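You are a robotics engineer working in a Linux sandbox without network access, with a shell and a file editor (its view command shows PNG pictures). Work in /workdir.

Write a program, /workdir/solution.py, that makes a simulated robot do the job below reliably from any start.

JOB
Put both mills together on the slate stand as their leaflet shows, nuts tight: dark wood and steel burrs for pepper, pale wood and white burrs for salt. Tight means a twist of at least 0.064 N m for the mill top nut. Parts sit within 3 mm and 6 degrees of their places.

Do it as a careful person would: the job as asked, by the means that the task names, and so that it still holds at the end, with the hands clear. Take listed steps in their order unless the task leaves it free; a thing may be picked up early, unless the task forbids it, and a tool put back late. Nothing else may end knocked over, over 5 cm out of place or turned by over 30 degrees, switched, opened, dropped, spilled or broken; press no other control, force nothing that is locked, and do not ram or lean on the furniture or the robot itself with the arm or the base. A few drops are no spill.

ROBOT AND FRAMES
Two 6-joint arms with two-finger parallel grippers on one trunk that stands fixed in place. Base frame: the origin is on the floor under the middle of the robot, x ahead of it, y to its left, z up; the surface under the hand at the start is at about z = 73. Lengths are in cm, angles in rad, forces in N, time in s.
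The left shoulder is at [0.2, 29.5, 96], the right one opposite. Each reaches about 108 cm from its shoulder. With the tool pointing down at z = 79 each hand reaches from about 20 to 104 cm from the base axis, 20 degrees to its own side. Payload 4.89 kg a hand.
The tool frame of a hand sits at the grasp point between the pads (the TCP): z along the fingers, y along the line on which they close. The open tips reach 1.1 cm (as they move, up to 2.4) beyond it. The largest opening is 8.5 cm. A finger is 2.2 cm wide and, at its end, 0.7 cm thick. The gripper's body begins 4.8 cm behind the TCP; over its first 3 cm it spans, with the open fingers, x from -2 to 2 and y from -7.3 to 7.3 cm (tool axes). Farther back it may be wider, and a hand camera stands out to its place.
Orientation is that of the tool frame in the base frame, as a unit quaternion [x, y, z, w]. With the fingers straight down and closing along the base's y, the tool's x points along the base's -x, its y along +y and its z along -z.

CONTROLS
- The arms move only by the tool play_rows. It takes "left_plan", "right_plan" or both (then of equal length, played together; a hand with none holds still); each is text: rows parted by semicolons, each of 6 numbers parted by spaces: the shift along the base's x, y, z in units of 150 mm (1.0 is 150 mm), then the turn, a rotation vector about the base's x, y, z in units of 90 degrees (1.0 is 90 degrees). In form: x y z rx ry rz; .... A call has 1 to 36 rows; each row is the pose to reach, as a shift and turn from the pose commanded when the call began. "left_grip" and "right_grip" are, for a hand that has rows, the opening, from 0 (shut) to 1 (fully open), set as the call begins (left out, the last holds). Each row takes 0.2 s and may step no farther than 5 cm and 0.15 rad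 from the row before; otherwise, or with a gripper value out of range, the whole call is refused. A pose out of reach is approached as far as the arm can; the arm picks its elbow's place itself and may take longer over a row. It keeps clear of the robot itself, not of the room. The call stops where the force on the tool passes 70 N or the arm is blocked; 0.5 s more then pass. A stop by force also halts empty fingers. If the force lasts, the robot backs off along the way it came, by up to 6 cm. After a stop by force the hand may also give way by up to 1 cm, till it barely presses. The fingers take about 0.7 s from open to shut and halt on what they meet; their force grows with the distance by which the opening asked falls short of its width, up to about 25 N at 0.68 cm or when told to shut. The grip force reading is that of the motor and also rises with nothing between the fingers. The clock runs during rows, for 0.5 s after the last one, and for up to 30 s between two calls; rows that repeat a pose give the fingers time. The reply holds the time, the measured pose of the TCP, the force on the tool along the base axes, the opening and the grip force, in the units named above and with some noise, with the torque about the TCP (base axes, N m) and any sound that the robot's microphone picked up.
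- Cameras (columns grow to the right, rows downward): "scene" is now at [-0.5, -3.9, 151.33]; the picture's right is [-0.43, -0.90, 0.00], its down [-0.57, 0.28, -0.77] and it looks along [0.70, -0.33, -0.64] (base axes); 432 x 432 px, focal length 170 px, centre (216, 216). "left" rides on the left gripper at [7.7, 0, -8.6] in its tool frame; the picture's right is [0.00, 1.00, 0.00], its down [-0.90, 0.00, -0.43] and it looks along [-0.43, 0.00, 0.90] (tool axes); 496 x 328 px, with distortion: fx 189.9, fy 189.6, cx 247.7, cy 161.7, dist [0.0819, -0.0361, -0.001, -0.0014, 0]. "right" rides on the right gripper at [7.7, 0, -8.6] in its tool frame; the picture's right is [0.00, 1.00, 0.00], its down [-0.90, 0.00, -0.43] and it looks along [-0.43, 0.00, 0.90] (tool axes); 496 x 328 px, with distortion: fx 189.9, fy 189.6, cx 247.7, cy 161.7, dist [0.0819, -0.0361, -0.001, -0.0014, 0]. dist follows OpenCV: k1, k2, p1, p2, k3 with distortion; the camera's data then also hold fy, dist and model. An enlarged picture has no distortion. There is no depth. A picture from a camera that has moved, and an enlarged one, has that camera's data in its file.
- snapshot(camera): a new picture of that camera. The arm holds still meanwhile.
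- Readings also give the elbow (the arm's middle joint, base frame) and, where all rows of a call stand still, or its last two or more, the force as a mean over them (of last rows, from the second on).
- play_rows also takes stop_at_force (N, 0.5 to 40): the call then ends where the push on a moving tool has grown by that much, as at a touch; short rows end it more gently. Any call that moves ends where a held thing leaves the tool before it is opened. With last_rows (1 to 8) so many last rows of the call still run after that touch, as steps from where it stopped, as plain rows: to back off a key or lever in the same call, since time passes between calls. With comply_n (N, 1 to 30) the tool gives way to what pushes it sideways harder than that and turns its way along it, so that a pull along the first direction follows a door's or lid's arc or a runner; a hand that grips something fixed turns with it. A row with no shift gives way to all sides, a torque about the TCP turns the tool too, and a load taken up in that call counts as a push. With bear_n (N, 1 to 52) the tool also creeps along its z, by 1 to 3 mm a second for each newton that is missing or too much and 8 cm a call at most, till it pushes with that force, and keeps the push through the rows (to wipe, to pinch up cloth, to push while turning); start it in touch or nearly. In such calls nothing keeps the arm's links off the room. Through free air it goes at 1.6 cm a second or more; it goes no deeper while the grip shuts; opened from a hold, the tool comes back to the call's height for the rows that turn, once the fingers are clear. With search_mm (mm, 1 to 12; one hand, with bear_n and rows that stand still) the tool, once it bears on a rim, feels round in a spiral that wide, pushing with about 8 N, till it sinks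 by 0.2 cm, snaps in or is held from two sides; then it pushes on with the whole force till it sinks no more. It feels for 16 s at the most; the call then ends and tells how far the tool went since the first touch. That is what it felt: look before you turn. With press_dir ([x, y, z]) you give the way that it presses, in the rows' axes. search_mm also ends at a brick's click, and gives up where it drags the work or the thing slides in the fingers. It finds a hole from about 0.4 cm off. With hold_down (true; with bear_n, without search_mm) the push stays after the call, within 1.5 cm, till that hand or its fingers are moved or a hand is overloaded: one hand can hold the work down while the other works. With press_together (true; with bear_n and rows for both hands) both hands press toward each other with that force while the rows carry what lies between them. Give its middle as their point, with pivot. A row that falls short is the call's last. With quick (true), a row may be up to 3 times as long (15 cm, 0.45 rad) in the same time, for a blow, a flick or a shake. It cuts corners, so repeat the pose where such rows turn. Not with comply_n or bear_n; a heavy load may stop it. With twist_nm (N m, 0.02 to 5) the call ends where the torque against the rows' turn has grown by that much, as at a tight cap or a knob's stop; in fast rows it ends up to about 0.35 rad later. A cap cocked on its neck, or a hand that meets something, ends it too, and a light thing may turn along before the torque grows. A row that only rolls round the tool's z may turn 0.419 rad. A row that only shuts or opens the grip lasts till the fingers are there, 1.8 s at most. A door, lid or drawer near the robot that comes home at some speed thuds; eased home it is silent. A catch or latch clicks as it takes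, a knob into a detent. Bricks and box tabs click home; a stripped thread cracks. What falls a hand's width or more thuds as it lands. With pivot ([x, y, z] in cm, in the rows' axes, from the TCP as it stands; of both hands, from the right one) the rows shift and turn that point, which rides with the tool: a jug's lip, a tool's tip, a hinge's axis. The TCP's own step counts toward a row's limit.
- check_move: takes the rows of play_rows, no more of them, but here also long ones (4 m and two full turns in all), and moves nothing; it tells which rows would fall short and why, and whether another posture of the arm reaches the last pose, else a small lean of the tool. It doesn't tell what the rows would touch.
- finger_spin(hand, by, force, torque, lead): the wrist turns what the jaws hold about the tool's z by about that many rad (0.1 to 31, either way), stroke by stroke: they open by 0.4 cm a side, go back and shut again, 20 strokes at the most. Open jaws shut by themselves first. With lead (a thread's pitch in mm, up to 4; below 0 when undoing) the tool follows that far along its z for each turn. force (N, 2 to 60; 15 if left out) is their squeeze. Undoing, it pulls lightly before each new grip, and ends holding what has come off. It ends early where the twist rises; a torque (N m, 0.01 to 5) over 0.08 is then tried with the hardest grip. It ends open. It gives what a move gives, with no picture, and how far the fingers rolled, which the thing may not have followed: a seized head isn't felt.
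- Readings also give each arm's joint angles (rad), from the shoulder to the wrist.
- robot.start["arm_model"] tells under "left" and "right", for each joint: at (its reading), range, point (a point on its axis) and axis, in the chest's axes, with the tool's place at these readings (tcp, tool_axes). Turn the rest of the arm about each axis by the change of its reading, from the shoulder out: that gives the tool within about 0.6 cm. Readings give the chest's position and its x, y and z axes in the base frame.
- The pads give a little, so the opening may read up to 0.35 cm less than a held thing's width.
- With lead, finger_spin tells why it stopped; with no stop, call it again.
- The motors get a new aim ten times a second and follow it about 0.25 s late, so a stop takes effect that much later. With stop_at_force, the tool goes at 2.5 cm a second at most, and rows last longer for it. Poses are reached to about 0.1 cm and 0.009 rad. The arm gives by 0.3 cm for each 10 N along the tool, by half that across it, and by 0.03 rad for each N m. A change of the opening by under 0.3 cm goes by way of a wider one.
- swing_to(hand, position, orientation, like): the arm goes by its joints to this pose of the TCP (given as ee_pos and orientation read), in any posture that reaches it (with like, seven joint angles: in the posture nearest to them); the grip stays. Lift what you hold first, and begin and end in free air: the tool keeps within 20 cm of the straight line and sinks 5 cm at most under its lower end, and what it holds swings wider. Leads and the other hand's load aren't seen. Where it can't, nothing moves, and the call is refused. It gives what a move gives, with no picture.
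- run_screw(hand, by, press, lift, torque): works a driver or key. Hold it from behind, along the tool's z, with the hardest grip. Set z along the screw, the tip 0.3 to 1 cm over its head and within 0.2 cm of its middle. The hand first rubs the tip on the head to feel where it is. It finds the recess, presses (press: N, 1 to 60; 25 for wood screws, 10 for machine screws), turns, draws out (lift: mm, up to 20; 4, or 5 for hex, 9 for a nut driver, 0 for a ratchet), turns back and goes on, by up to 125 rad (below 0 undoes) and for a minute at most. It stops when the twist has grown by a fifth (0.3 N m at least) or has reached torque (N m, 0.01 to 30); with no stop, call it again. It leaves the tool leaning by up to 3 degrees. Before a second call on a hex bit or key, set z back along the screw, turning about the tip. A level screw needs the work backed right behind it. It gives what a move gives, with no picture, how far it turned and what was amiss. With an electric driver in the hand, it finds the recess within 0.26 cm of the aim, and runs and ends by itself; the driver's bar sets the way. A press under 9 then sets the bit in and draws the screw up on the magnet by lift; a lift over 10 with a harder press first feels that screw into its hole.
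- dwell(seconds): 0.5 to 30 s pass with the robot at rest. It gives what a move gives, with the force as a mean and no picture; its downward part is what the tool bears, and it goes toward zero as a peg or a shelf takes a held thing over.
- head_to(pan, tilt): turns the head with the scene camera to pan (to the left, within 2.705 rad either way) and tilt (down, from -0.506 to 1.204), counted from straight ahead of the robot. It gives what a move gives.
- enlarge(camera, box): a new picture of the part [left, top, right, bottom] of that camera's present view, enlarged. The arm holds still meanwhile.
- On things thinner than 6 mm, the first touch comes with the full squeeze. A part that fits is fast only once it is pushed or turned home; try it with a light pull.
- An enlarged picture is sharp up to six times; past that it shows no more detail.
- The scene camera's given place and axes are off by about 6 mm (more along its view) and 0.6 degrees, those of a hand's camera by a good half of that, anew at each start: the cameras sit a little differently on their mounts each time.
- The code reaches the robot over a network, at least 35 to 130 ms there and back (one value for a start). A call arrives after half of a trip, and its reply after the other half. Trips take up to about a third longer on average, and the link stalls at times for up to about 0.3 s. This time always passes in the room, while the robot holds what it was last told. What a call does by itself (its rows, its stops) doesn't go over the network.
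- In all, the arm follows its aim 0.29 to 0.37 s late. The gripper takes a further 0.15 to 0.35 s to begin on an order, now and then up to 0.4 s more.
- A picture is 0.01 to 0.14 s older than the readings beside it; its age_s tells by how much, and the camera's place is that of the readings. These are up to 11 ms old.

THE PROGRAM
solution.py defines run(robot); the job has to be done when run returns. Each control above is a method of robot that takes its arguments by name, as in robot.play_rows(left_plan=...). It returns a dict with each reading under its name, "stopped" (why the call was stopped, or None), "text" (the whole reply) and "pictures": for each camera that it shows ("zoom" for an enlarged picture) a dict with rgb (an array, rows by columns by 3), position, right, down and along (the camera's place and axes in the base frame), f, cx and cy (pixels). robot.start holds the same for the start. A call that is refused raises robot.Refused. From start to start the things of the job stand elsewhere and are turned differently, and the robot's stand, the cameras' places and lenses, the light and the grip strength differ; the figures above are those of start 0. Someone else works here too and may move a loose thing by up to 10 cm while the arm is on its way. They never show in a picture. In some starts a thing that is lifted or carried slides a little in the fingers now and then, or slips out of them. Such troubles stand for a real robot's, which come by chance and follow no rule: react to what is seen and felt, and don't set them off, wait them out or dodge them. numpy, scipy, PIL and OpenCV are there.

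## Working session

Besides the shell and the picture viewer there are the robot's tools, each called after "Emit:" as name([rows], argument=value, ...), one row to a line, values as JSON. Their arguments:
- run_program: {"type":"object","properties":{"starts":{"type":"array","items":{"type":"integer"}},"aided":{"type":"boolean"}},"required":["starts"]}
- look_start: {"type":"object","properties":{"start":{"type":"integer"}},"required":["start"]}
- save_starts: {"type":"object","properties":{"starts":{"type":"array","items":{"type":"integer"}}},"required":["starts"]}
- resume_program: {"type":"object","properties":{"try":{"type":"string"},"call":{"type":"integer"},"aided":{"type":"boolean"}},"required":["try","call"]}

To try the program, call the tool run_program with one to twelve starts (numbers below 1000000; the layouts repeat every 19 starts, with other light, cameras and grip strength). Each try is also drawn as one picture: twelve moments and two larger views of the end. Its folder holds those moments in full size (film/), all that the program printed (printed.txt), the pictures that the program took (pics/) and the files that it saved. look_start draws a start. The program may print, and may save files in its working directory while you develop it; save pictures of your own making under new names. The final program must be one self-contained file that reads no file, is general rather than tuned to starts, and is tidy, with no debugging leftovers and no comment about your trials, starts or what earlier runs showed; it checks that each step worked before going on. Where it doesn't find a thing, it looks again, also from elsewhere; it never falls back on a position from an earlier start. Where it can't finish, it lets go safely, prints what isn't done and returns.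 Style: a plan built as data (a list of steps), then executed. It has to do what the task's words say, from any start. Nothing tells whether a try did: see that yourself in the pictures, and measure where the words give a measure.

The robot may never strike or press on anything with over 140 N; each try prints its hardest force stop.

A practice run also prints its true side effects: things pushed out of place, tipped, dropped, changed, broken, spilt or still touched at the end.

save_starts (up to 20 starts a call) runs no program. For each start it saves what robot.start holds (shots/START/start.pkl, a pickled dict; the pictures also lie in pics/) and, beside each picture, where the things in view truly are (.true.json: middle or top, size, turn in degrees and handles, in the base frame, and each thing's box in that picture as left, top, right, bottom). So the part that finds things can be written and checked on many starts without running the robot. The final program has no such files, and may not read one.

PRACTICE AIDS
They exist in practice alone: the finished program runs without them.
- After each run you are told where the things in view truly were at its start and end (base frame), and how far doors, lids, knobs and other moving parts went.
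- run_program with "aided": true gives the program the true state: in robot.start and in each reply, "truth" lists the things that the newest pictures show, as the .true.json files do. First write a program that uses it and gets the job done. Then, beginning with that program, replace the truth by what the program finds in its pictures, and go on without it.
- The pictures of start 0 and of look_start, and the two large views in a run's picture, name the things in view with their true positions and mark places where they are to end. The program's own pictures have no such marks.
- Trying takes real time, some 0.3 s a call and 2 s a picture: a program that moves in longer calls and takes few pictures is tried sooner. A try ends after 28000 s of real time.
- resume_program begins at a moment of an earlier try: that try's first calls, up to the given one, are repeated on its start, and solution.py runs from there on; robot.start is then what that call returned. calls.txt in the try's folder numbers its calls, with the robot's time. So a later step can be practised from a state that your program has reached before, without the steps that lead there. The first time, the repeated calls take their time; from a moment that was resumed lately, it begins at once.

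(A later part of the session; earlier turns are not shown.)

```bash
cd /workdir && ls -la && wc -l src/*.py && cat build.sh
```

```text
total 248
drwxr-xr-x  8 agent agent  4096 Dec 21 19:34 .
drwxr-xr-x 22 root  root   4096 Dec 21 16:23 ..
drwxr-xr-x  2 agent agent  4096 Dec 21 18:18 __pycache__
-rwxr-xr-x  1 agent agent   180 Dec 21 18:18 build.sh
-rw-r--r--  1 agent agent  2560 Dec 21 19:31 dev.py
-rw-r--r--  1 agent agent  3932 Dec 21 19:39 devtail.py
-rw-r--r--  1 agent agent  1135 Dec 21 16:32 e1.py
-rw-r--r--  1 agent agent   625 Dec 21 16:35 e2.py
-rw-r--r--  1 agent agent   575 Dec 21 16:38 e3.py
-rw-r--r--  1 agent agent   800 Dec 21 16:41 e4.py
-rw-r--r--  1 agent agent  3115 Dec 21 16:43 e5.py
-rw-r--r--  1 agent agent   611 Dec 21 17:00 e6.py
-rw-r--r--  1 agent agent   946 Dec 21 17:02 e7.py
-rw-r--r--  1 agent agent  1342 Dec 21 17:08 e8.py
-rw-r--r--  1 agent agent   810 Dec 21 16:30 layouts.py
-rw-r--r--  1 agent agent  2538 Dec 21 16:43 lib0.py
-rw-r--r--  1 agent agent   782 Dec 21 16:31 mont.py
-rw-r--r--  1 agent agent  1082 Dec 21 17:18 mounts.pkl
drwxr-xr-x  2 agent agent  4096 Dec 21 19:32 pics
drwxr-xr-x 28 agent agent  4096 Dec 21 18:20 runs
drwxr-xr-x 21 agent agent  4096 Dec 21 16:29 shots
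-rw-r--r--  1 agent agent 73122 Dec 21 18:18 solution.py
drwxr-xr-x  2 agent agent  4096 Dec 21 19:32 src
drwxr-xr-x  3 agent agent  4096 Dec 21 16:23 start0
-rw-r--r--  1 agent agent   989 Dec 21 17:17 t1.py
-rw-r--r--  1 agent agent   886 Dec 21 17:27 t10.py
-rw-r--r--  1 agent agent  2294 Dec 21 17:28 t11.py
-rw-r--r--  1 agent agent  2046 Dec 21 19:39 t12.py
-rw-r--r--  1 agent agent   672 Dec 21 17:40 t13.py
-rw-r--r--  1 agent agent   668 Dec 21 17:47 t14.py
-rw-r--r--  1 agent agent  1256 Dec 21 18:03 t15.py
-rw-r--r--  1 agent agent  1318 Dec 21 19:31 t16.py
-rw-r--r--  1 agent agent   861 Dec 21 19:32 t17.py
-rw-r--r--  1 agent agent   998 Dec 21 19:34 t18.py
-rw-r--r--  1 agent agent   336 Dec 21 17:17 t2.py
-rw-r--r--  1 agent agent  1216 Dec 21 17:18 t3.py
-rw-r--r--  1 agent agent   662 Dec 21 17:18 t4.py
-rw-r--r--  1 agent agent  2869 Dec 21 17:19 t5.py
-rw-r--r--  1 agent agent  2896 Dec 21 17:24 t5b.py
-rw-r--r--  1 agent agent   559 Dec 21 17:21 t6.py
-rw-r--r--  1 agent agent   271 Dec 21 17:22 t7.py
-rw-r--r--  1 agent agent  2137 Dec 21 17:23 t8.py
-rw-r--r--  1 agent agent  1033 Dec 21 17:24 t9.py
-rw-r--r--  1 agent agent   787 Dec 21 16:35 tools.py
   56 src/a_base.py
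  207 src/b_shapes.py
  215 src/c_vision.py
  362 src/d_scene.py
  224 src/e_reach.py
   95 src/f_hand.py
  350 src/g_job.py
 1509 total
#!/bin/sh
# build.sh [dev [extra]]
cd /workdir; cat src/*.py > solution.py
[ "$1" = dev ] && cat devtail.py $2 >> solution.py
python -m py_compile solution.py && wc -l solution.py
```

```bash
cd /workdir && cat src/a_base.py src/b_shapes.py src/c_vision.py
```

```text
"""Put the pepper mill and the salt mill together on their slate stand.

Lengths are in cm and angles in rad, in the robot's base frame.
"""
import itertools
from dataclasses import dataclass

import cv2
import numpy as np
from scipy.optimize import least_squares
from scipy.spatial.transform import Rotation

TABLE = 73.0
UP = np.array([0.0, 0.0, 1.0])
rad = np.radians


class Stuck(Exception):
    """A step cannot go on as planned."""


class Slipped(Stuck):
    """The held part has left the fingers."""


class Lost(Stuck):
    """Trying again would not help."""


def turn(axis, angle):
    return Rotation.from_rotvec(np.asarray(axis, float) * angle).as_matrix()


def unit(v):
    return v / (np.linalg.norm(v, axis=-1, keepdims=True) + 1e-12)


def heading(yaw):
    return np.array([np.cos(yaw), np.sin(yaw), 0.0])


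def wrap(angle, period=2 * np.pi):
    return (angle + period / 2) % period - period / 2


def angle_between(a, b):
    return float(np.arccos(np.clip(unit(a) @ unit(b), -1, 1)))


def flat_distance(a, b):
    return float(np.hypot(a[0] - b[0], a[1] - b[1]))


def grid(*axes):
    return np.stack(np.meshgrid(*axes, indexing="ij"), -1).reshape(-1, len(axes))


# ---------------------------------------------------------------- shapes

class Turned:
    """A part with an axis. Its outline has rows (radius, height, edge strength) and runs
    outward along the bottom, up the outside and back over the top."""

    CELL = 0.02
    speckled = False

    def __init__(self, *outline, barrels=None):
        rows = np.array(outline, float)
        self.r, self.z, self.strength = rows.T
        self.radius, self.height = self.r.max(), self.z.max()
        self.views = {}
        self.barrels = barrels or [(self.radius, 0, self.height)]
        self.side = np.roll(rows[:, :2], -1, 0) - rows[:, :2]
        self.normal = unit(self.side[:, ::-1] * [1, -1])
        outer = (np.maximum(self.normal[:, 0], np.roll(self.normal[:, 0], 1)) > 0.05) & (self.z > 0)
        self.against_ground = np.where(outer, 1.0, self.strength)
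        solid = np.zeros((int(self.height / self.CELL) + 9, int(self.radius / self.CELL) + 5), np.uint8)
        corners = np.round(rows[:, :2] / self.CELL).astype(np.int32) + [0, 4]
        cv2.fillPoly(solid, [corners], 1)
        self.solid = cv2.erode(solid, np.ones((5, 5), np.uint8)).astype(bool)

    def _frame(self, origin, frame, eye):
        """Axes with z along the part and x toward the eye, and the eye in these axes."""
        axis = frame[:, 2]
        offset = eye - origin
        across = unit(offset - (offset @ axis) * axis + 1e-6 * frame[:, 0])
        axes = np.array([across, axis[[1, 2, 0]] * across[[2, 0, 1]] - axis[[2, 0, 1]] * across[[1, 2, 0]], axis])
        return axes, axes @ offset

    def _unhidden(self, points, eye):
        reach = np.hypot(2 * self.radius, self.height)
        steps = 0.05 + reach * np.linspace(0, 1, 36) ** 1.6
        probe = points[:, None] + unit(eye - points)[:, None] * steps[:, None]
        row = np.clip(probe[..., 2] / self.CELL + 4.5, 0, self.solid.shape[0] - 1).astype(int)
        col = np.clip(np.hypot(probe[..., 0], probe[..., 1]) / self.CELL + 0.5, 0, self.solid.shape[1] - 1).astype(int)
        return ~self.solid[row, col].any(1)

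    def _facing(self, cos, eye):
        return self.normal[:, :1] * (eye[0] * cos - self.r[:, None]) + self.normal[:, 1:] * (eye[2] - self.z[:, None])

    def edges(self, origin, frame, eye, count=40):
        """The rims and the silhouette as the eye sees them: points, length vectors and strengths."""
        axes, eye = self._frame(origin, frame, eye)
        view = round(np.arctan2(eye[0], eye[2]) * 50), round(np.log(np.linalg.norm(eye)) * 8), count
        if view not in self.views:
            self.views[view] = self._edges(np.exp(view[1] / 8) * turn((0, 1, 0), view[0] / 50)[:, 2], count)
        points, along, strengths = self.views[view]
        return origin + points @ axes, along @ axes, strengths

    def _edges(self, eye, count):
        phi = (np.arange(count) + 0.5) * 2 * np.pi / count
        front = self._facing(np.cos(phi), eye) > 0
        before = np.roll(front, 1, 0)
        strength = np.where(front != before, self.against_ground[:, None], self.strength[:, None] * front)
        strength[self.r == 0] = 0
        i, k = np.nonzero(strength)
        points = [np.c_[self.r[i] * np.cos(phi[k]), self.r[i] * np.sin(phi[k]), self.z[i]]]
        along = [np.c_[-np.sin(phi[k]), np.cos(phi[k]), 0 * k] * (self.r[i] * 2 * np.pi / count)[:, None]]
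        strengths = [strength[i, k]]
        for j, ((nr, nz), (dr, dz)) in enumerate(zip(self.normal, self.side)):
            if nr < 0.05:
                continue
            cos = (self.r[j] - nz * (eye[2] - self.z[j]) / nr) / max(eye[0], 1e-6)
            if abs(cos) < 1:
                n = int(np.ceil(np.hypot(dr, dz) * count / 12))
                share = (np.arange(n) + 0.5) / n
                for sin in np.sqrt(1 - cos ** 2) * np.array([1, -1]):
                    r = self.r[j] + dr * share
                    points.append(np.c_[r * cos, r * sin, self.z[j] + dz * share])
                    along.append(np.tile(np.array([dr * cos, dr * sin, dz]) / n, (n, 1)))
                    strengths.append(np.ones(n))
        points, along, strengths = map(np.concatenate, (points, along, strengths))
        seen = self._unhidden(points, eye)
        return points[seen], along[seen], strengths[seen]

    def surface(self, origin, frame, eye, count=24):
        """Points of the faces that the eye sees, with their normals and the areas they show."""
        axes, eye = self._frame(origin, frame, eye)
        phi = (np.arange(count) + 0.5) * 2 * np.pi / count
        length = np.linalg.norm(self.side, axis=1)
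        pieces = np.ceil(length / 0.4).astype(int)
        j = np.repeat(np.arange(len(pieces)), pieces)
        share = np.concatenate([(np.arange(n) + 0.5) / n for n in pieces])
        r, z = self.r[j] + self.side[j, 0] * share, self.z[j] + self.side[j, 1] * share
        ring = np.c_[np.cos(phi), np.sin(phi), 0 * phi]
        points = (r[:, None, None] * ring + z[:, None, None] * UP).reshape(-1, 3)
        normals = (self.normal[j, 0, None, None] * ring + self.normal[j, 1, None, None] * UP).reshape(-1, 3)
        area = np.repeat(r * length[j] / pieces[j], count) * (normals * unit(eye - points)).sum(1)
        seen = (area > 0) & self._unhidden(points, eye)
        return origin + points[seen] @ axes, normals[seen] @ axes, area[seen]

    def distance(self, points):
        """From points in the part's own axes to the barrels (radius, bottom, top) that enclose it."""
        out, gaps = np.hypot(points[..., 0], points[..., 1]), []
        for radius, low, high in self.barrels:
            a, b = out - radius, np.abs(points[..., 2] - (low + high) / 2) - (high - low) / 2
            gaps.append(np.hypot(a.clip(0), b.clip(0)) + np.maximum(a, b).clip(None, 0))
        return np.min(gaps, 0)

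    def hull(self, shrink=0.0):
        """Points all over these barrels."""
        points = []
        for radius, low, high in self.barrels:
            angles = np.linspace(0, 2 * np.pi, int(4 + 4 * radius), endpoint=False)
            for z in np.linspace(low + shrink, high - shrink, int(2 + (high - low) / 1.5)):
                points += [max(radius - shrink, 0) * heading(a) + z * UP for a in angles]
        return np.array(points)

    def drop(self, axis):
        """How far the part reaches below the middle of its bottom when its axis points this way."""
        return float(np.max(self.r * np.hypot(axis[0], axis[1]) - self.z * axis[2]))


class Coil(Turned):
    """A spring. It has no clean edges, so it is known by speckle inside its outline and calm outside."""

    speckled = True

    def __init__(self, radius, height):
        super().__init__((0, 0, 0), (radius, 0, 0), (radius, height, 0), (0, height, 0))
        self.layers = [(Turned((0, 0, 0), (radius + grow, 0, 0), (radius + grow, height + 2 * grow, 0),
                               (0, height + 2 * grow, 0)), grow, share)
                       for grow, share in ((-0.32, 0.3), (-0.12, 0.7), (0.16, -0.6), (0.34, -0.4))]
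        for layer, _, _ in self.layers:
            layer.against_ground[:] = 1

    def _edges(self, eye, count):
        outlines = []
        for layer, grow, share in self.layers:
            points, along, _ = layer._edges(eye + grow * UP, count)
            strength = share * (2 * np.pi * self.radius + 2 * self.height) / np.linalg.norm(along, axis=1).sum()
            outlines.append((points - grow * UP, along, np.full(len(points), strength)))
        return tuple(map(np.concatenate, zip(*outlines)))


class Outline:
    """Straight edges, as chains of corners in the thing's own axes, and the blocks (lists of planes) it fills."""

    speckled = False

    def __init__(self, *chains, blocks=(), step=0.4):
        points, along = [], []
        for chain in chains:
            for a, b in itertools.pairwise(np.array(chain, float)):
                n = int(np.ceil(np.linalg.norm(b - a) / step))
                points.append(a + np.outer((np.arange(n) + 0.5) / n, b - a))
                along.append(np.tile((b - a) / n, (n, 1)))
        self.points, self.along = np.concatenate(points), np.concatenate(along)
        self.blocks = [np.array(planes, float) for planes in blocks]
        self.radius, self.height = np.hypot(*self.points[:, :2].T).max(), self.points[:, 2].max()

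    def edges(self, origin, frame, eye, count=None):
        return origin + self.points @ frame.T, self.along @ frame.T, np.ones(len(self.points))

    def hull(self):
        return np.r_[self.points, self.points * (1, 1, 0)]

    def distance(self, points):
        return np.min([(points @ planes[:, :3].T - planes[:, 3]).max(-1) for planes in self.blocks], 0)


def box(length, width, height, x=0.0):
    return [(1, 0, 0, x + length / 2), (-1, 0, 0, length / 2 - x), (0, 1, 0, width / 2), (0, -1, 0, width / 2),
            (0, 0, 1, height)]


def rectangle(length, width, z=0.0, x=0.0):
    return [(x + a * length / 2, b * width / 2, z) for a, b in ((1, 1), (-1, 1), (-1, -1), (1, -1), (1, 1))]


def circle(radius, z=0.0, x=0.0):
    return [(x + radius * np.cos(a), radius * np.sin(a), z) for a in np.linspace(0, 2 * np.pi, 33)]


FOOT = Turned((1.6, 0, 1), (2.5, 0, 0.5), (2.5, 1.55, 1), (1.87, 1.55, 1), (1.85, 1.0, 0.4), (0.68, 1.0, 1),
              (0.66, 0.8, 1), (1.55, 0.8, 0.4))
SHAFT = Turned((0, 0, 0), (0.45, 0, 0), (0.45, 1.0, 0), (1.0, 1.0, 0.3), (0.63, 2.1, 0.6), (0.3, 2.1, 0.3),
               (0.3, 13.1, 0), (0.15, 13.3, 0), (0, 13.3, 0), barrels=[(0.55, 0, 1), (1, 1, 2.1), (0.3, 2.1, 13.3)])
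RING = Turned((1.3, 0, 1), (1.8, 0, 0.5), (1.8, 1.2, 1), (1.2, 1.2, 1), (1.1, 0.6, 0))
SPRING = Coil(0.57, 2.2)
BODY = Turned((1.9, 0, 1), (2.5, 0, 0.5), (2.5, 1.0, 0), (2.15, 1.5, 0), (2.38, 2.2, 0), (2.15, 3.4, 0), (2.0, 4.5, 0),
              (2.15, 5.8, 0), (2.38, 7.0, 0), (2.38, 7.6, 1), (1.35, 7.6, 1), (1.3, 1.0, 0.5), (1.9, 1.0, 0.3))
BEARING = Turned((0.65, 0, 0.6), (1.22, 0, 0.6), (1.22, 0.8, 0.3), (1.6, 0.8, 0.6), (1.6, 1.7, 0.7), (0.35, 1.7, 1),
                 (0.35, 0.4, 0.3))
HEAD = Turned((1.7, 0, 1), (2.15, 0, 0.5), (2.1, 0.5, 0), (2.43, 1.4, 0), (2.35, 2.3, 0), (1.8, 3.0, 0),
              (1.25, 3.4, 0.4), (0.35, 3.4, 1), (0.35, 1.4, 0.5), (0.7, 1.0, 0.4), (1.7, 1.0, 0.3))
NUT = Turned((0.33, 0, 1), (0.97, 0, 0.5), (0.97, 1.25, 0), (0.7, 1.5, 0), (0, 1.6, 0), (0, 1.0, 0), (0.3, 1.0, 0))


BOSS_X, STAND_TOP, BOSS_TOP, HOLDER_TOP, HOLE_X = 4.6, 2.4, 3.2, 1.6, 3.5
SOCKET = Outline(rectangle(0.88, 0.88), step=0.11)
BOSS = Outline(rectangle(0.88, 0.88), circle(1.42), step=0.22)
STAND_PLAN = Outline(rectangle(18.4, 9.6))
STAND = Outline(rectangle(18.36, 9.56, STAND_TOP - 0.05),
                blocks=[box(18.4, 9.6, STAND_TOP), box(3, 3, BOSS_TOP, BOSS_X), box(3, 3, BOSS_TOP, -BOSS_X)])
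HOLDER_PLAN = Outline(rectangle(15, 4))
HOLDER = Outline(rectangle(15, 4, HOLDER_TOP), blocks=[box(15, 4, HOLDER_TOP), box(0.6, 0.6, 3, -HOLE_X)])
LEAFLET_PLAN = Outline([(0, -21, 0), (0, 21, 0)], [(0, 27, 0), (0, 21.3, 0)], [(0, -21.3, 0), (0, -27, 0)])
LEAFLET = Outline([(12, -21, 21.5), (0, -21, 0.58), (0, 21, 0.58), (12, 21, 21.5)], step=0.8,
                  blocks=[[(-0.867, 0, 0.498, 0.4), (-1, 0, 0, 0.1), (0, 1, 0, 21.1), (0, -1, 0, 21.1), (0, 0, 1, 27),
                           (1, 0, 0, 30)]])
WALL = Outline([(-25, 0, 0), (25, 0, 0)], blocks=[[(0, 1, 0, 0.05)]])


# ---------------------------------------------------------------- pictures

class Picture:
    """An enlarged picture of the hand camera, placed with the measured error of the camera's mount."""

    def __init__(self, shot, mount):
        self.rgb = np.ascontiguousarray(shot["rgb"])
        self.given_eye = np.array(shot["position"], float)
        self.given_axes = np.array([shot["right"], shot["down"], shot["along"]], float).T
        self.f, self.middle = float(shot["f"]), np.array([shot["cx"], shot["cy"]], float)
        self.size = np.array(self.rgb.shape[1::-1])
        self.log = np.log(self.rgb.astype(np.float32) + 10)
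        self.fields = {}
        self.cover = None
        self.remount(mount)

    def remount(self, mount):
        self.eye = self.given_eye + self.given_axes @ mount[:3]
        self.axes = self.given_axes @ Rotation.from_rotvec(mount[3:]).as_matrix()

    def local(self, points):
        return (points - self.eye) @ self.axes

    def pixels(self, local):
        return local[..., :2] * (self.f / np.maximum(local[..., 2:], 1.0)) + self.middle

    def project(self, points):
        local = self.local(points)
        return self.pixels(local), local[..., 2]

    def holds(self, pixels, border=2):
        u, v = pixels[..., 0], pixels[..., 1]
        right, bottom = (float(n - 1 - border) for n in self.size)
        return (u > border) & (v > border) & (u < right) & (v < bottom)

    def ray(self, pixel):
        return unit(self.axes @ np.append((pixel - self.middle) / self.f, 1.0))

    def cover_up(self, things):
        """Mark what these things hide."""
        self.cover = np.zeros(self.rgb.shape[:2], np.uint8)
        for thing in things:
            pixels, depth = self.project(thing.origin + thing.shape.hull() @ thing.frame.T)
            if (depth > 8).any():
                corners = cv2.convexHull(pixels[depth > 8].astype(np.int32))
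                cv2.fillConvexPoly(self.cover, corners, 1)
                cv2.polylines(self.cover, [corners], True, 1, int(0.5 * self.f / depth[depth > 8].mean()) + 1)

    def field(self, blur):
        """Edge directions as doubled angles, of length 1 on a clear edge and 0 on plain ground."""
        level = max(0, int(round(2 * np.log2(max(blur, 1e-3)))))
        if level not in self.fields:
            sigma = 2 ** (level / 2)
            fine = max(1.0, 0.4 * sigma)
            smooth = cv2.GaussianBlur(self.log, (0, 0), fine)
            gx, gy = (cv2.Sobel(smooth, cv2.CV_32F, *order, scale=fine / 8) for order in ((1, 0), (0, 1)))
            xx, yy, xy = ((a * b).mean(2) for a, b in ((gx, gx), (gy, gy), (gx, gy)))
            steep = np.sqrt(xx + yy)
            around = cv2.GaussianBlur(steep, (0, 0), 2 * fine)
            ridge = (steep - around).clip(0)
            ridge /= ridge + 0.006 + 0.05 * around
            field = np.dstack([xx - yy, 2 * xy]) * (ridge / (xx + yy + 1e-9))[..., None]
            self.fields[level] = cv2.GaussianBlur(field, (0, 0), 0.7 * sigma) * min(sigma, 2.5) ** 0.5
        return self.fields[level]

    def speckle(self, blur, scale):
        """From 0 on plain ground and on single edges to 1 on patches of detail as fine as a spring's wire."""
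        scale, level = 2 ** (round(3 * np.log2(scale)) / 3), max(0, int(round(2 * np.log2(max(blur, 1e-3)))))
        if (scale, "sharp") not in self.fields:
            grey, fine = self.log.mean(2), max(0.6, 0.02 * scale)
            detail = (cv2.GaussianBlur(grey, (0, 0), fine) - cv2.GaussianBlur(grey, (0, 0), 2.2 * fine)) ** 2
            detail = cv2.GaussianBlur(detail, (0, 0), 1.4 * fine)
            detail /= detail + np.clip(12 * float(np.median(detail[::4, ::4])), 0.024 ** 2, 0.04 ** 2)
            for operation, radius in ((cv2.MORPH_CLOSE, 0.16), (cv2.MORPH_OPEN, 0.36)):
                disc = cv2.getStructuringElement(cv2.MORPH_ELLIPSE, (2 * round(radius * scale) + 1,) * 2)
                detail = cv2.morphologyEx(detail, operation, disc)
            self.fields[scale, "sharp"] = detail
        if (scale, level) not in self.fields:
            self.fields[scale, level] = cv2.GaussianBlur(self.fields[scale, "sharp"], (0, 0), 0.7 * 2 ** (level / 2))
        return self.fields[scale, level]


def sample(image, pixels):
    """The image's values at a table of pixels."""
    return cv2.remap(image, np.asarray(pixels, np.float32), None, cv2.INTER_LINEAR)


def match(shape, origin, frame, pictures, shifts, spins=None, blur=0.06):
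    """For each shift and spin of a shape, how well its edges lie on those of the pictures (1 at best)."""
    total, weight, whole = np.zeros((len(shifts), 2)), np.zeros((len(shifts), 2)), 1e-6
    turns = None if spins is None else Rotation.from_rotvec(spins).as_matrix() - np.eye(3)
    edges = {}
    for picture in pictures:
        eye = tuple(picture.eye)
        if eye not in edges:
            edges[eye] = shape.edges(origin, frame, picture.eye, 40 if blur < 0.15 else 24)
        points, along, strength = edges[eye]
        local = picture.local(points)
        if len(points) == 0 or local[:, 2].min() < 3:
            continue
        scale = picture.f / local[:, 2].mean()
        line = picture.pixels(local + along @ picture.axes) - picture.pixels(local)
        length = np.hypot(*line.T)
        angle = 2 * np.arctan2(line[:, 1], line[:, 0]).astype(np.float32)
        share = (strength * length / scale).astype(np.float32)
        moved = np.float32(local.T)[:, None] + np.float32(shifts @ picture.axes).T[..., None]
        if spins is not None:
            moved += (np.float32(picture.axes.T @ turns) @ np.float32(points - origin).T).transpose(1, 0, 2)
        zoom = picture.f / np.maximum(moved[2], 1)
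        pixels = cv2.merge([moved[k] * zoom + float(picture.middle[k]) for k in (0, 1)])
        inside = picture.holds(pixels)
        if not inside.any():
            continue
        if picture.cover is not None:
            inside &= sample(picture.cover, pixels) == 0
        if shape.speckled:
            inside &= (inside.mean(1) > 0.6)[:, None]
            seen = sample(picture.speckle(blur * scale, scale), pixels)
        else:
            seen = sample(picture.field(blur * scale), pixels)
            seen = -seen[..., 0] * np.cos(angle) - seen[..., 1] * np.sin(angle)
        shares = np.c_[share, -share].clip(0)
        total += (seen * inside) @ shares
        weight += inside.astype(np.float32) @ shares
        whole = np.maximum(whole, shares.sum(0))
    return total / np.maximum(weight, 0.7 * whole) @ (1, -1)


def slide(direction):
    return np.r_[direction, 0, 0, 0]


def swing(axis, lever, arm=(0, 0, 0)):
    """A turn that moves things by 1 cm at the lever's length, about a point at arm from the origin."""
    return np.r_[np.cross(arm, axis), axis] / lever


FLAT = [slide([1, 0, 0]), slide([0, 1, 0])]
SPACE = FLAT + [slide(UP)]


def refine(shape, origin, frame, pictures, free, span=0.4, step=0.2, finest=0.012):
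    """Move a shape in the free ways till it fits the pictures best. Returns origin, frame and match."""
    free = np.array(free, float)
    reach = np.broadcast_to(np.ceil(np.asarray(span) / step), len(free))
    while step > finest:
        moves = grid(*(np.arange(-n, n + 1) for n in reach)) * step @ free
        spins = moves[:, 3:] if free[:, 3:].any() else None
        best = moves[np.argmax(match(shape, origin, frame, pictures, moves[:, :3], spins, max(0.8 * step, 0.04)))]
        origin, frame = origin + best[:3], turn(best[3:], 1) @ frame
        reach, step = np.full(len(free), 2 if len(free) < 5 else 1), step / 2
    return origin, frame, float(match(shape, origin, frame, pictures, np.zeros((1, 3)))[0])


def showing(pictures, point, margin=0.0):
    """The pictures that show a point, or come within margin of it."""
    places = ((picture, *picture.project(point)) for picture in pictures)
    return [picture for picture, pixel, depth in places if depth > 4 and picture.holds(pixel, -margin * picture.f / depth)]


def tones(picture, points, middle, clear):
    """Brightness, redness and yellowness of points, as logarithms against the table round about."""
    around = np.array([np.r_[middle[:2], TABLE] + (clear + out) * heading(a)
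                       for a in np.linspace(0, 2 * np.pi, 24, endpoint=False) for out in (1, 2, 3.5, 5)])
    values = []
    for these in (points, around):
        pixels = picture.project(these)[0]
        red, green, blue = sample(picture.log, pixels[None])[0].T
        values.append(np.where(picture.holds(pixels)[:, None], np.c_[green, red - green, green - blue], np.nan))
    if np.isnan(values[1]).all():
        return values[0] * np.nan
    return values[0] - np.nanmedian(values[1], 0)


MAP_STEP = 0.3
MAP = np.stack(np.meshgrid(np.arange(15, 120, MAP_STEP), np.arange(-90, 42, MAP_STEP), indexing="ij"), -1)
BRIGHT, YELLOW = np.float32([0.33, 0.34, 0.33]), np.float32([1.0, 0.0, -1.0])


def plan_slopes(pictures, height, colour):
    """A map of a level plane: along x and y, how steeply a mix of colours rises there."""
    points = np.dstack([MAP, np.full(MAP.shape[:2], height)])
    total, count = np.zeros(MAP.shape, np.float32), np.zeros(MAP.shape[:2], np.float32)
    for picture in pictures:
        pixels, depth = picture.project(points)
        inside = picture.holds(pixels, 7) & (depth > 4)
        plan = sample(cv2.GaussianBlur(picture.log @ colour, (0, 0), 2.5), pixels.clip(-9, 9999))
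        total += np.tanh(np.dstack(np.gradient(plan)) / 0.07) * inside[..., None]
        count += inside
    return total / np.maximum(count, 1)[..., None]


def plan_search(outline, slopes, yaws, count=3, where=None):
    """The best places (x, y, yaw, match) for a level outline along whose right side the colour is higher."""
    best, best_yaw = np.full(MAP.shape[:2], -1, np.float32), np.zeros(MAP.shape[:2])
    half = int(np.abs(np.hypot(*outline.points[:, :2].T)).max() / MAP_STEP) + 2
    for yaw in yaws:
        frame = turn(UP, yaw)
        cells = np.round((outline.points @ frame.T)[:, :2] / MAP_STEP).astype(int) + half
        kernel = np.zeros((2 * half + 1, 2 * half + 1, 2), np.float32)
        np.add.at(kernel, tuple(cells.T), np.cross(outline.along @ frame.T, UP)[:, :2])
        score = sum(cv2.filter2D(slopes[..., k], -1, kernel[..., k], borderType=cv2.BORDER_CONSTANT) for k in (0, 1))
        score /= np.linalg.norm(outline.along, axis=1).sum()
        best_yaw[score > best] = yaw
        best = np.maximum(best, score)
    if where is not None:
        best[~where] = -1
    found = []
    for _ in range(count):
        cell = np.unravel_index(np.argmax(best), best.shape)
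        found.append((*MAP[cell], best_yaw[cell], float(best[cell])))
        best[np.linalg.norm(MAP - MAP[cell], axis=2) < 3] = -1
    return found
```

```bash
cd /workdir && cat src/d_scene.py
```

```text
# ---------------------------------------------------------------- things on the table

@dataclass(frozen=True, eq=False)
class Kind:
    """A kind of part. Heights on the part count from its bottom, the seat from the table."""

    name: str
    shape: Turned
    colour: tuple        # ranges of brightness, redness and yellowness against the table
    width: float         # across which it is gripped
    band: tuple          # the heights between which it has that width
    reach: float         # the fingers must stay above this height when it goes home
    seat: float          # where its bottom ends up
    rests: tuple         # the leans in degrees, other than upright, at which it can lie
    fall: float = 0.3    # it may be let go this far above its seat, to slide home
    clear: float = 0.3   # a match above this is taken for the part


METAL = ((-0.7, 0.7), (-0.12, 0.08), (-0.18, 0.12))
STEEL = ((-1.4, -0.27), (-0.13, 0.15), (-0.18, 0.17))
WHITE = ((-0.2, 0.9), (-0.12, 0.08), (-0.15, 0.11))
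BLACK = ((-2.5, -0.35), (-0.1, 0.07), (-0.14, 0.1))
BRASS = ((-1.1, 0.3), (0.1, 0.4), (0.48, 1.6))
DARK = ((-2.5, -0.55), (0.1, 0.8), (-0.05, 0.25))
PALE = ((-0.5, 0.4), (0.1, 0.3), (0.18, 0.43))

FOOT_RING = Kind("foot ring", FOOT, METAL, 5.0, (0.1, 1.5), 0.3, 2.4, (90, 180))
STEEL_SHAFT, WHITE_SHAFT = (Kind(name + " burr shaft", SHAFT, colour, 0.6, (7.6, 11.0), 7.0, 2.5, (93.3,), clear=0.2)
                            for name, colour in (("steel", STEEL), ("white", WHITE)))
STEEL_RING, WHITE_RING = (Kind(name + " burr ring", RING, colour, 3.6, (0.1, 1.15), 0.0, 3.5, (90, 180), fall=8.0)
                          for name, colour in (("steel", STEEL), ("white", WHITE)))
BURR_SPRING = Kind("spring", SPRING, METAL, 1.15, (0.7, 2.1), 0.3, 4.7, (90,), fall=7.0, clear=0.42)
DARK_BODY, PALE_BODY = (Kind(name + " body", BODY, colour, 4.77, (6.5, 7.5), 3.0, 4.0, (91, 180), clear=0.25)
                        for name, colour in (("dark", DARK), ("pale", PALE)))
TOP_BEARING = Kind("top bearing", BEARING, BLACK, 3.2, (0.85, 1.65), 0.8, 10.8, (66, 90, 180))
DARK_HEAD, PALE_HEAD = (Kind(name + " head", HEAD, colour, 4.85, (1.3, 2.3), 0.5, 11.6, (79, 100, 128, 180), clear=0.27)
                        for name, colour in (("dark", DARK), ("pale", PALE)))
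TOP_NUT = Kind("top nut", NUT, BRASS, 1.95, (0.1, 1.25), 0.35, 15.0, (90, 160, 180), fall=0.8, clear=0.27)

ROD_TIP = STEEL_SHAFT.seat + SHAFT.height
PLAIN = np.eye(3)


@dataclass(eq=False)
class Thing:
    shape: object
    origin: np.ndarray = None
    frame: np.ndarray = None
    kind: Kind = None
    sure: bool = False    # the pictures show it at this place
    exact: bool = False   # and it has been looked at from nearby

    @property
    def axis(self):
        return self.frame[:, 2]

    @property
    def middle(self):
        return self.origin + self.axis * self.shape.height / 2

    @property
    def yaw(self):
        return float(np.arctan2(self.frame[1, 0], self.frame[0, 0]))

    def at(self, x=0.0, y=0.0, z=0.0):
        return self.origin + self.frame @ (x, y, z)

    def put(self, origin, frame, exact=False):
        self.origin, self.frame, self.sure, self.exact = origin, frame, True, exact

    def lose(self):
        self.sure = self.exact = False

    def distance(self, points):
        return self.shape.distance((points - self.origin) @ self.frame)


def misfit(kind, origin, frame, pictures):
    """How far the colour of a part, if it were there, lies outside that of its kind."""
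    values, areas = [], []
    for picture in pictures:
        points, _, area = kind.shape.surface(origin, frame, picture.eye)
        if kind.shape is SHAFT:
            area = area * (np.abs((points - origin) @ frame[:, 2] - 1.55) < 0.45)
        tone = tones(picture, points, origin, kind.shape.radius)
        seen = ~np.isnan(tone[:, 0]) & (area > 0)
        values.append(tone[seen])
        areas.append(area[seen])
    if not sum(map(len, areas)):
        return 0.0
    low, usual = np.quantile(np.concatenate(values), [0.25, 0.5], axis=0, weights=np.concatenate(areas),
                             method="inverted_cdf")
    tone, ranges = np.r_[low[0], usual[1:]], np.array(kind.colour)
    return float(np.maximum(ranges[:, 0] - tone, tone - ranges[:, 1]).clip(0) @ (1, 3, 2))


def merit(kind, origin, frame, score, pictures):
    """Above 1 where both the edges and the colour speak for the part."""
    return score / kind.clear * np.exp(-2.5 * misfit(kind, origin, frame, pictures))


def attitudes(kind, upright_only=False):
    """The ways in which a part can rest, as its axes."""
    frames = [] if kind.shape is SHAFT else [PLAIN]
    for lean in () if upright_only else kind.rests:
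        count = 1 if lean == 180 else int(12 + 4 * kind.shape.height)
        whole = np.pi if kind.shape is SPRING else 2 * np.pi
        frames += [turn(UP, yaw) @ turn((0, 1, 0), rad(lean)) for yaw in np.arange(0, whole, 2 * np.pi / count)]
    return frames


def resting(shape, frame, spot):
    """The origin of a part that rests with its middle over a spot."""
    axis = frame[:, 2]
    return np.r_[spot[:2] - axis[:2] * shape.height / 2, spot[2] + shape.drop(axis)]


def all_ways(shape, frame):
    """How a part can move, apart from turning about its own axis."""
    lever, arm = max(shape.radius, shape.height / 2), frame[:, 2] * shape.height / 2
    return SPACE + [swing(frame[:, k], lever, arm) for k in (0, 1)]


def rest_ways(shape, frame):
    """How a resting part can move without leaving its support."""
    if abs(frame[2, 2]) > 0.99:
        return FLAT
    return FLAT + [swing(UP, max(shape.radius, shape.height / 2), frame[:, 2] * shape.height / 2)]


BLOCK = 4.8


def busy_spots(pictures, spots, speckled):
    """Those middles of blocks at which every picture that shows the block has edges of something unknown."""
    around = np.c_[grid(*[np.linspace(-0.65 * BLOCK, 0.65 * BLOCK, 9)] * 2), np.ones(81)]
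    points = spots[:, None] + around
    least = np.full(points.shape[:2], np.inf)
    for picture in pictures:
        pixels, depth = picture.project(points)
        scale = picture.f / max(picture.eye[2] - TABLE, 10)
        edges = picture.speckle(1, scale) / 2 if speckled else np.linalg.norm(picture.field(1), axis=2)
        edges = cv2.dilate(cv2.GaussianBlur(edges * (picture.cover == 0), (0, 0), 5), np.ones((21, 21)))
        shown = picture.holds(pixels) & (depth > 4) & (sample(picture.cover, pixels) == 0)
        least = np.where(shown, np.minimum(least, sample(edges, pixels)), least)
    return spots[np.where(np.isfinite(least), least, 0).max(1) > 0.13]


def scan(shape, frames, pictures, spots):
    """Coarse matches (score, origin, frame) of a resting shape in the blocks round the spots, best first."""
    step = 0.48 if len(frames) > 1 and max(shape.radius, shape.height / 2) > 2 else 0.3
    line = np.arange(-BLOCK / 2 - step, BLOCK / 2 + 1.5 * step, step)
    shifts = np.c_[grid(line, line), np.zeros(len(line) ** 2)]
    found = []
    for spot in spots:
        near = showing(pictures, spot + UP * min(shape.radius, shape.height), BLOCK / 2 + shape.radius)
        for frame in frames:
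            origin = resting(shape, frame, spot)
            scores = match(shape, origin, frame, near, shifts, None, 0.8 * step).reshape(len(line), -1)
            peaks = (scores >= cv2.dilate(scores, np.ones((5, 5)))) & (scores > 0.12)
            peaks[[0, -1]] = peaks[:, [0, -1]] = False
            found += [(scores.flat[k], origin + shifts[k], frame) for k in np.flatnonzero(peaks)]
    return sorted(found, key=lambda entry: -entry[0])


class Bench:
    """What is known of the things on the table."""

    def __init__(self, kinds):
        self.walls = []
        self.leaflet, self.stand = Thing(LEAFLET), Thing(STAND)
        self.holders = [Thing(HOLDER) for kind in kinds if kind.shape is SHAFT]
        self.loose = [Thing(kind.shape, kind=kind) for kind in kinds]
        self.fitted = {}

    def boss(self, side, height=BOSS_TOP):
        return self.stand.at(side * BOSS_X, 0, height)

    def mill(self, side):
        """The parts that are already on one boss."""
        return [Thing(kind.shape, self.boss(side, kind.seat), self.stand.frame, kind, True)
                for kind in self.fitted.get(side, [])]

    def solids(self, but=()):
        things = [*self.walls, self.leaflet, self.stand, *self.holders, *self.loose]
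        things += [part for side in self.fitted for part in self.mill(side)]
        return [thing for thing in things if thing.sure and thing not in but]

    def taken(self, shape, origin, frame):
        """Whether a part in this place would be inside something that is known to be there."""
        points = origin + shape.hull(0.28) @ frame.T
        if shape is SHAFT:
            points = points[(points - origin) @ frame[:, 2] > 1.2]
        return any(thing.distance(points).min() < (-0.35 if thing.shape is HOLDER else 0.0) for thing in self.solids())

    def find_room(self, pictures):
        """The walls and the leaflet."""
        slopes = plan_slopes(pictures, TABLE, BRIGHT)
        skews = rad(np.arange(-4, 4.1, 1))
        seeds = plan_search(LEAFLET_PLAN, slopes, rad(np.arange(-15, 15.1, 1)))
        fits = [refine(LEAFLET, np.array([x, y, TABLE]), turn(UP, yaw), pictures, FLAT + [swing(UP, 20)], 0.6, 0.3, 0.05)
                for x, y, yaw, _ in seeds]
        origin, frame, score = max(fits, key=lambda fit: fit[2])
        if score > 0.25:
            self.leaflet.put(origin, frame)
        self.walls = []
        for facing, where in ((0, MAP[..., 1] < -45), (np.pi / 2, MAP[..., 0] > max(90, origin[0] + 12))):
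            x, y, yaw, score = plan_search(WALL, slopes, facing + skews, 1, where)[0]
            if score > 0.35:
                self.walls.append(Thing(WALL, np.array([x, y, TABLE]), turn(UP, yaw), sure=True))

    def find_stand(self, pictures):
        seeds = plan_search(STAND_PLAN, plan_slopes(pictures, TABLE + STAND_TOP, BRIGHT), rad(np.arange(0, 180, 3)), 8)
        best = 0.25
        for x, y, yaw, _ in seeds:
            near = showing(pictures, np.array([x, y, TABLE]), 10)
            origin, frame, score = refine(STAND, np.array([x, y, TABLE]), turn(UP, yaw), near, FLAT + [swing(UP, 8)],
                                          (0.9, 0.9, 0.6), 0.3, 0.03)
            labels = [(self._label(origin, turned, near), turned) for turned in (frame, frame @ turn(UP, np.pi))]
            orange, frame = max(labels, key=lambda label: label[0])
            if score > best and orange > 0.12:
                best = score
                self.stand.put(origin, frame)

    @staticmethod
    def _label(origin, frame, pictures):
        """How much more orange the lettering is at the stand's -x end, where it reads PEPPER, than at the other."""
        words = np.c_[grid(np.linspace(-2.2, 2.2, 30), np.linspace(-4.2, -3.1, 8)), np.full(240, STAND_TOP)]
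        ends = []
        for side in (-1, 1):
            points = origin + (words + (side * BOSS_X, 0, 0)) @ frame.T
            warmth = np.concatenate([tones(picture, points, origin, 10)[:, 1:].sum(1) for picture in pictures] + [[]])
            ends.append(np.nanquantile(warmth, 0.85) if np.isfinite(warmth).sum() > 100 else np.nan)
        return float(np.nan_to_num(ends[0] - ends[1]))

    def find_holders(self, pictures):
        if all(holder.sure for holder in self.holders):
            return
        slopes = -plan_slopes(pictures, TABLE + HOLDER_TOP, YELLOW)
        fits = []
        for x, y, yaw, _ in plan_search(HOLDER_PLAN, slopes, rad(np.arange(0, 180, 4)), 8):
            near = showing(pictures, np.array([x, y, TABLE]), 8)
            origin, frame, score = refine(HOLDER, np.array([x, y, TABLE]), turn(UP, yaw), near, FLAT + [swing(UP, 7)],
                                          (0.6, 0.9, 0.6), 0.3, 0.03)
            rods = [(refine(SHAFT, origin + turned @ (HOLE_X, 0, HOLDER_TOP - 1), PLAIN, near, FLAT, 0.2, 0.2, 0.06)[2],
                     turned) for turned in (frame, frame @ turn(UP, np.pi))]
            fits.append((score, origin, max(rods, key=lambda rod: rod[0])[1]))
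        for score, origin, frame in sorted(fits, key=lambda fit: -fit[0]):
            missing = [holder for holder in self.holders if not holder.sure]
            apart = all(holder.distance(origin + UP) > 1.5 for holder in self.holders if holder.sure)
            if missing and apart and score > 0.3:
                missing[0].put(origin, frame)

    @staticmethod
    def stays(thing, pictures, slack):
        """Whether the pictures show a thing within slack of where it is thought to be."""
        near = showing(pictures, thing.middle, thing.shape.radius)
        ways = rest_ways(thing.shape, thing.frame) if thing.kind else FLAT + [swing(UP, 8)]
        origin, frame, score = refine(thing.shape, thing.origin, thing.frame, near, ways, 0.45, 0.15, 0.03)
        worth = merit(thing.kind, origin, frame, score, near) if thing.kind else score / 0.25
        moved = origin + frame[:, 2] * thing.shape.height / 2 - thing.middle
        return worth > 0.8 and np.linalg.norm(moved) < slack

    def review(self, pictures):
        """Forget the things that are no longer where they were."""
        for thing in [self.stand, *self.holders, *self.loose]:
            if thing.sure and not self.stays(thing, pictures, 0.35):
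                thing.lose()

    def inspect(self, part, pictures):
        """Settle from close pictures whether a part is there and how it lies."""
        kind, shape, seeds = part.kind, part.shape, [(1.0, part.origin, part.frame)]
        part.lose()
        if shape is not SHAFT or part.axis[2] < 0.99:
            support = np.r_[part.middle[:2], part.origin[2] - shape.drop(part.axis)]
            seeds += scan(shape, attitudes(kind), pictures, [support])
        offers = self._offers(shape, [kind], seeds, pictures, 6, 0.01)
        if not offers:
            return
        worth, _, origin, frame = max(offers, key=lambda offer: offer[0])
        if not shape.speckled and (worth < 1.4 or abs(frame[2, 2]) < 0.99):
            ways = all_ways(shape, frame)
            askew = refine(shape, *refine(shape, origin, frame, pictures, ways, 0.6, 0.3, 0.1)[:2], pictures, ways, 0.16, 0.08)
            if merit(kind, *askew, pictures) > 1.25 * worth:
                worth, (origin, frame, _) = merit(kind, *askew, pictures), askew
        if worth > 1.0:
            part.put(origin, frame, exact=True)

    def propose(self, pictures, least):
        """Give places to the lost parts, batch by batch, in the likeliest attitudes and places first.

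        The caller looks at each batch from nearby; a part that it loses again gets the next best place."""
        table = grid(np.arange(20, 112, BLOCK), np.arange(-82, 36, BLOCK), [TABLE])
        for thing in self.solids():
            if thing.shape in (WALL, LEAFLET):
                table = table[thing.distance(table + 3 * UP) > -1]
        passes = [("upright", np.inf, False)]
        passes += itertools.product(("lying", "on top"), (14,), (False, True))
        passes += itertools.product(("lying", "on top"), (np.inf,), (False, True))
        for how, radius, speckled in passes:
            missing = [part for part in self.loose if not part.sure and part.shape.speckled == speckled
                       and (radius == np.inf or part.origin is not None)]
            offers = self._search(missing, how, radius, table, pictures) if missing else []
            offers = [offer for offer in offers if offer[0] > least * (1.0 if how == "lying" else 1.15)]
            while batch := self._accept(missing, offers):
                yield batch

    def _search(self, parts, how, radius, table, pictures):
        for picture in pictures:
            picture.cover_up([] if how == "on top" else self.solids(self.walls + self.holders))
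        spots = self._tops() if how == "on top" else busy_spots(pictures, table, parts[0].shape.speckled)
        offers = []
        for shape in dict.fromkeys(part.shape for part in parts):
            alike = [part for part in parts if part.shape is shape]
            near = [spot for spot in spots if radius == np.inf or any(flat_distance(spot, part.middle) < radius for part in alike)]
            seeds = self._sockets() if shape is SHAFT else []
            seeds += scan(shape, attitudes(alike[0].kind, how == "upright"), pictures, near)
            offers += self._offers(shape, dict.fromkeys(part.kind for part in alike), seeds, pictures)
        for picture in pictures:
            picture.cover = None
        return sorted(offers, key=lambda offer: -offer[0])

    def _accept(self, parts, offers):
        """Give each lost part its best offer, and strike the offers at that place from the list."""
        batch = []
        for _, kind, origin, frame in offers:
            part = next((part for part in parts if part.kind is kind and not part.sure), None)
            if part and not self.taken(kind.shape, origin, frame):
                part.put(origin, frame)
                batch.append(part)
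        offers[:] = [(worth, kind, origin, frame) for worth, kind, origin, frame in offers if not any(
            kind is part.kind and flat_distance(Thing(kind.shape, origin, frame).middle, part.middle) < 1.5 for part in batch)]
        return batch

    def _sockets(self):
        return [(1.0, holder.at(HOLE_X, 0, HOLDER_TOP - 1), holder.frame) for holder in self.holders if holder.sure]

    def _tops(self):
        """Spots on top of the things that something may have come to rest on."""
        tops = [part.at(z=part.shape.height) for part in self.loose if part.sure and part.axis[2] > 0.99
                and 1.5 < part.shape.radius]
        tops += [holder.at(x, 0, HOLDER_TOP) for holder in self.holders if holder.sure for x in (-BLOCK, 0, BLOCK)]
        if self.stand.sure:
            tops += [self.stand.at(x * BLOCK, y * BLOCK, STAND_TOP) for x in (-1.5, -0.5, 0.5, 1.5) for y in (-0.5, 0.5)]
        return np.array(tops).reshape(-1, 3)

    def _offers(self, shape, kinds, seeds, pictures, count=12, finest=0.03):
        offers, tried = [], []
        for _, origin, frame in seeds:
            if len(tried) == count:
                break
            alike = (np.linalg.norm(origin - o) < 0.7 and angle_between(frame[:, 2], f[:, 2]) < 0.5 for o, f in tried)
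            if any(alike) or self.taken(shape, origin, frame):
                continue
            tried.append((origin, frame))
            near = showing(pictures, origin + frame[:, 2] * shape.height / 2, shape.radius)
            origin, frame, score = refine(shape, origin, frame, near, rest_ways(shape, frame), 0.3, 0.15, finest)
            score *= 1.08 if frame[2, 2] > 0.99 else 1.0
            offers += [(merit(kind, origin, frame, score, near), kind, origin, frame) for kind in kinds]
        return offers
```

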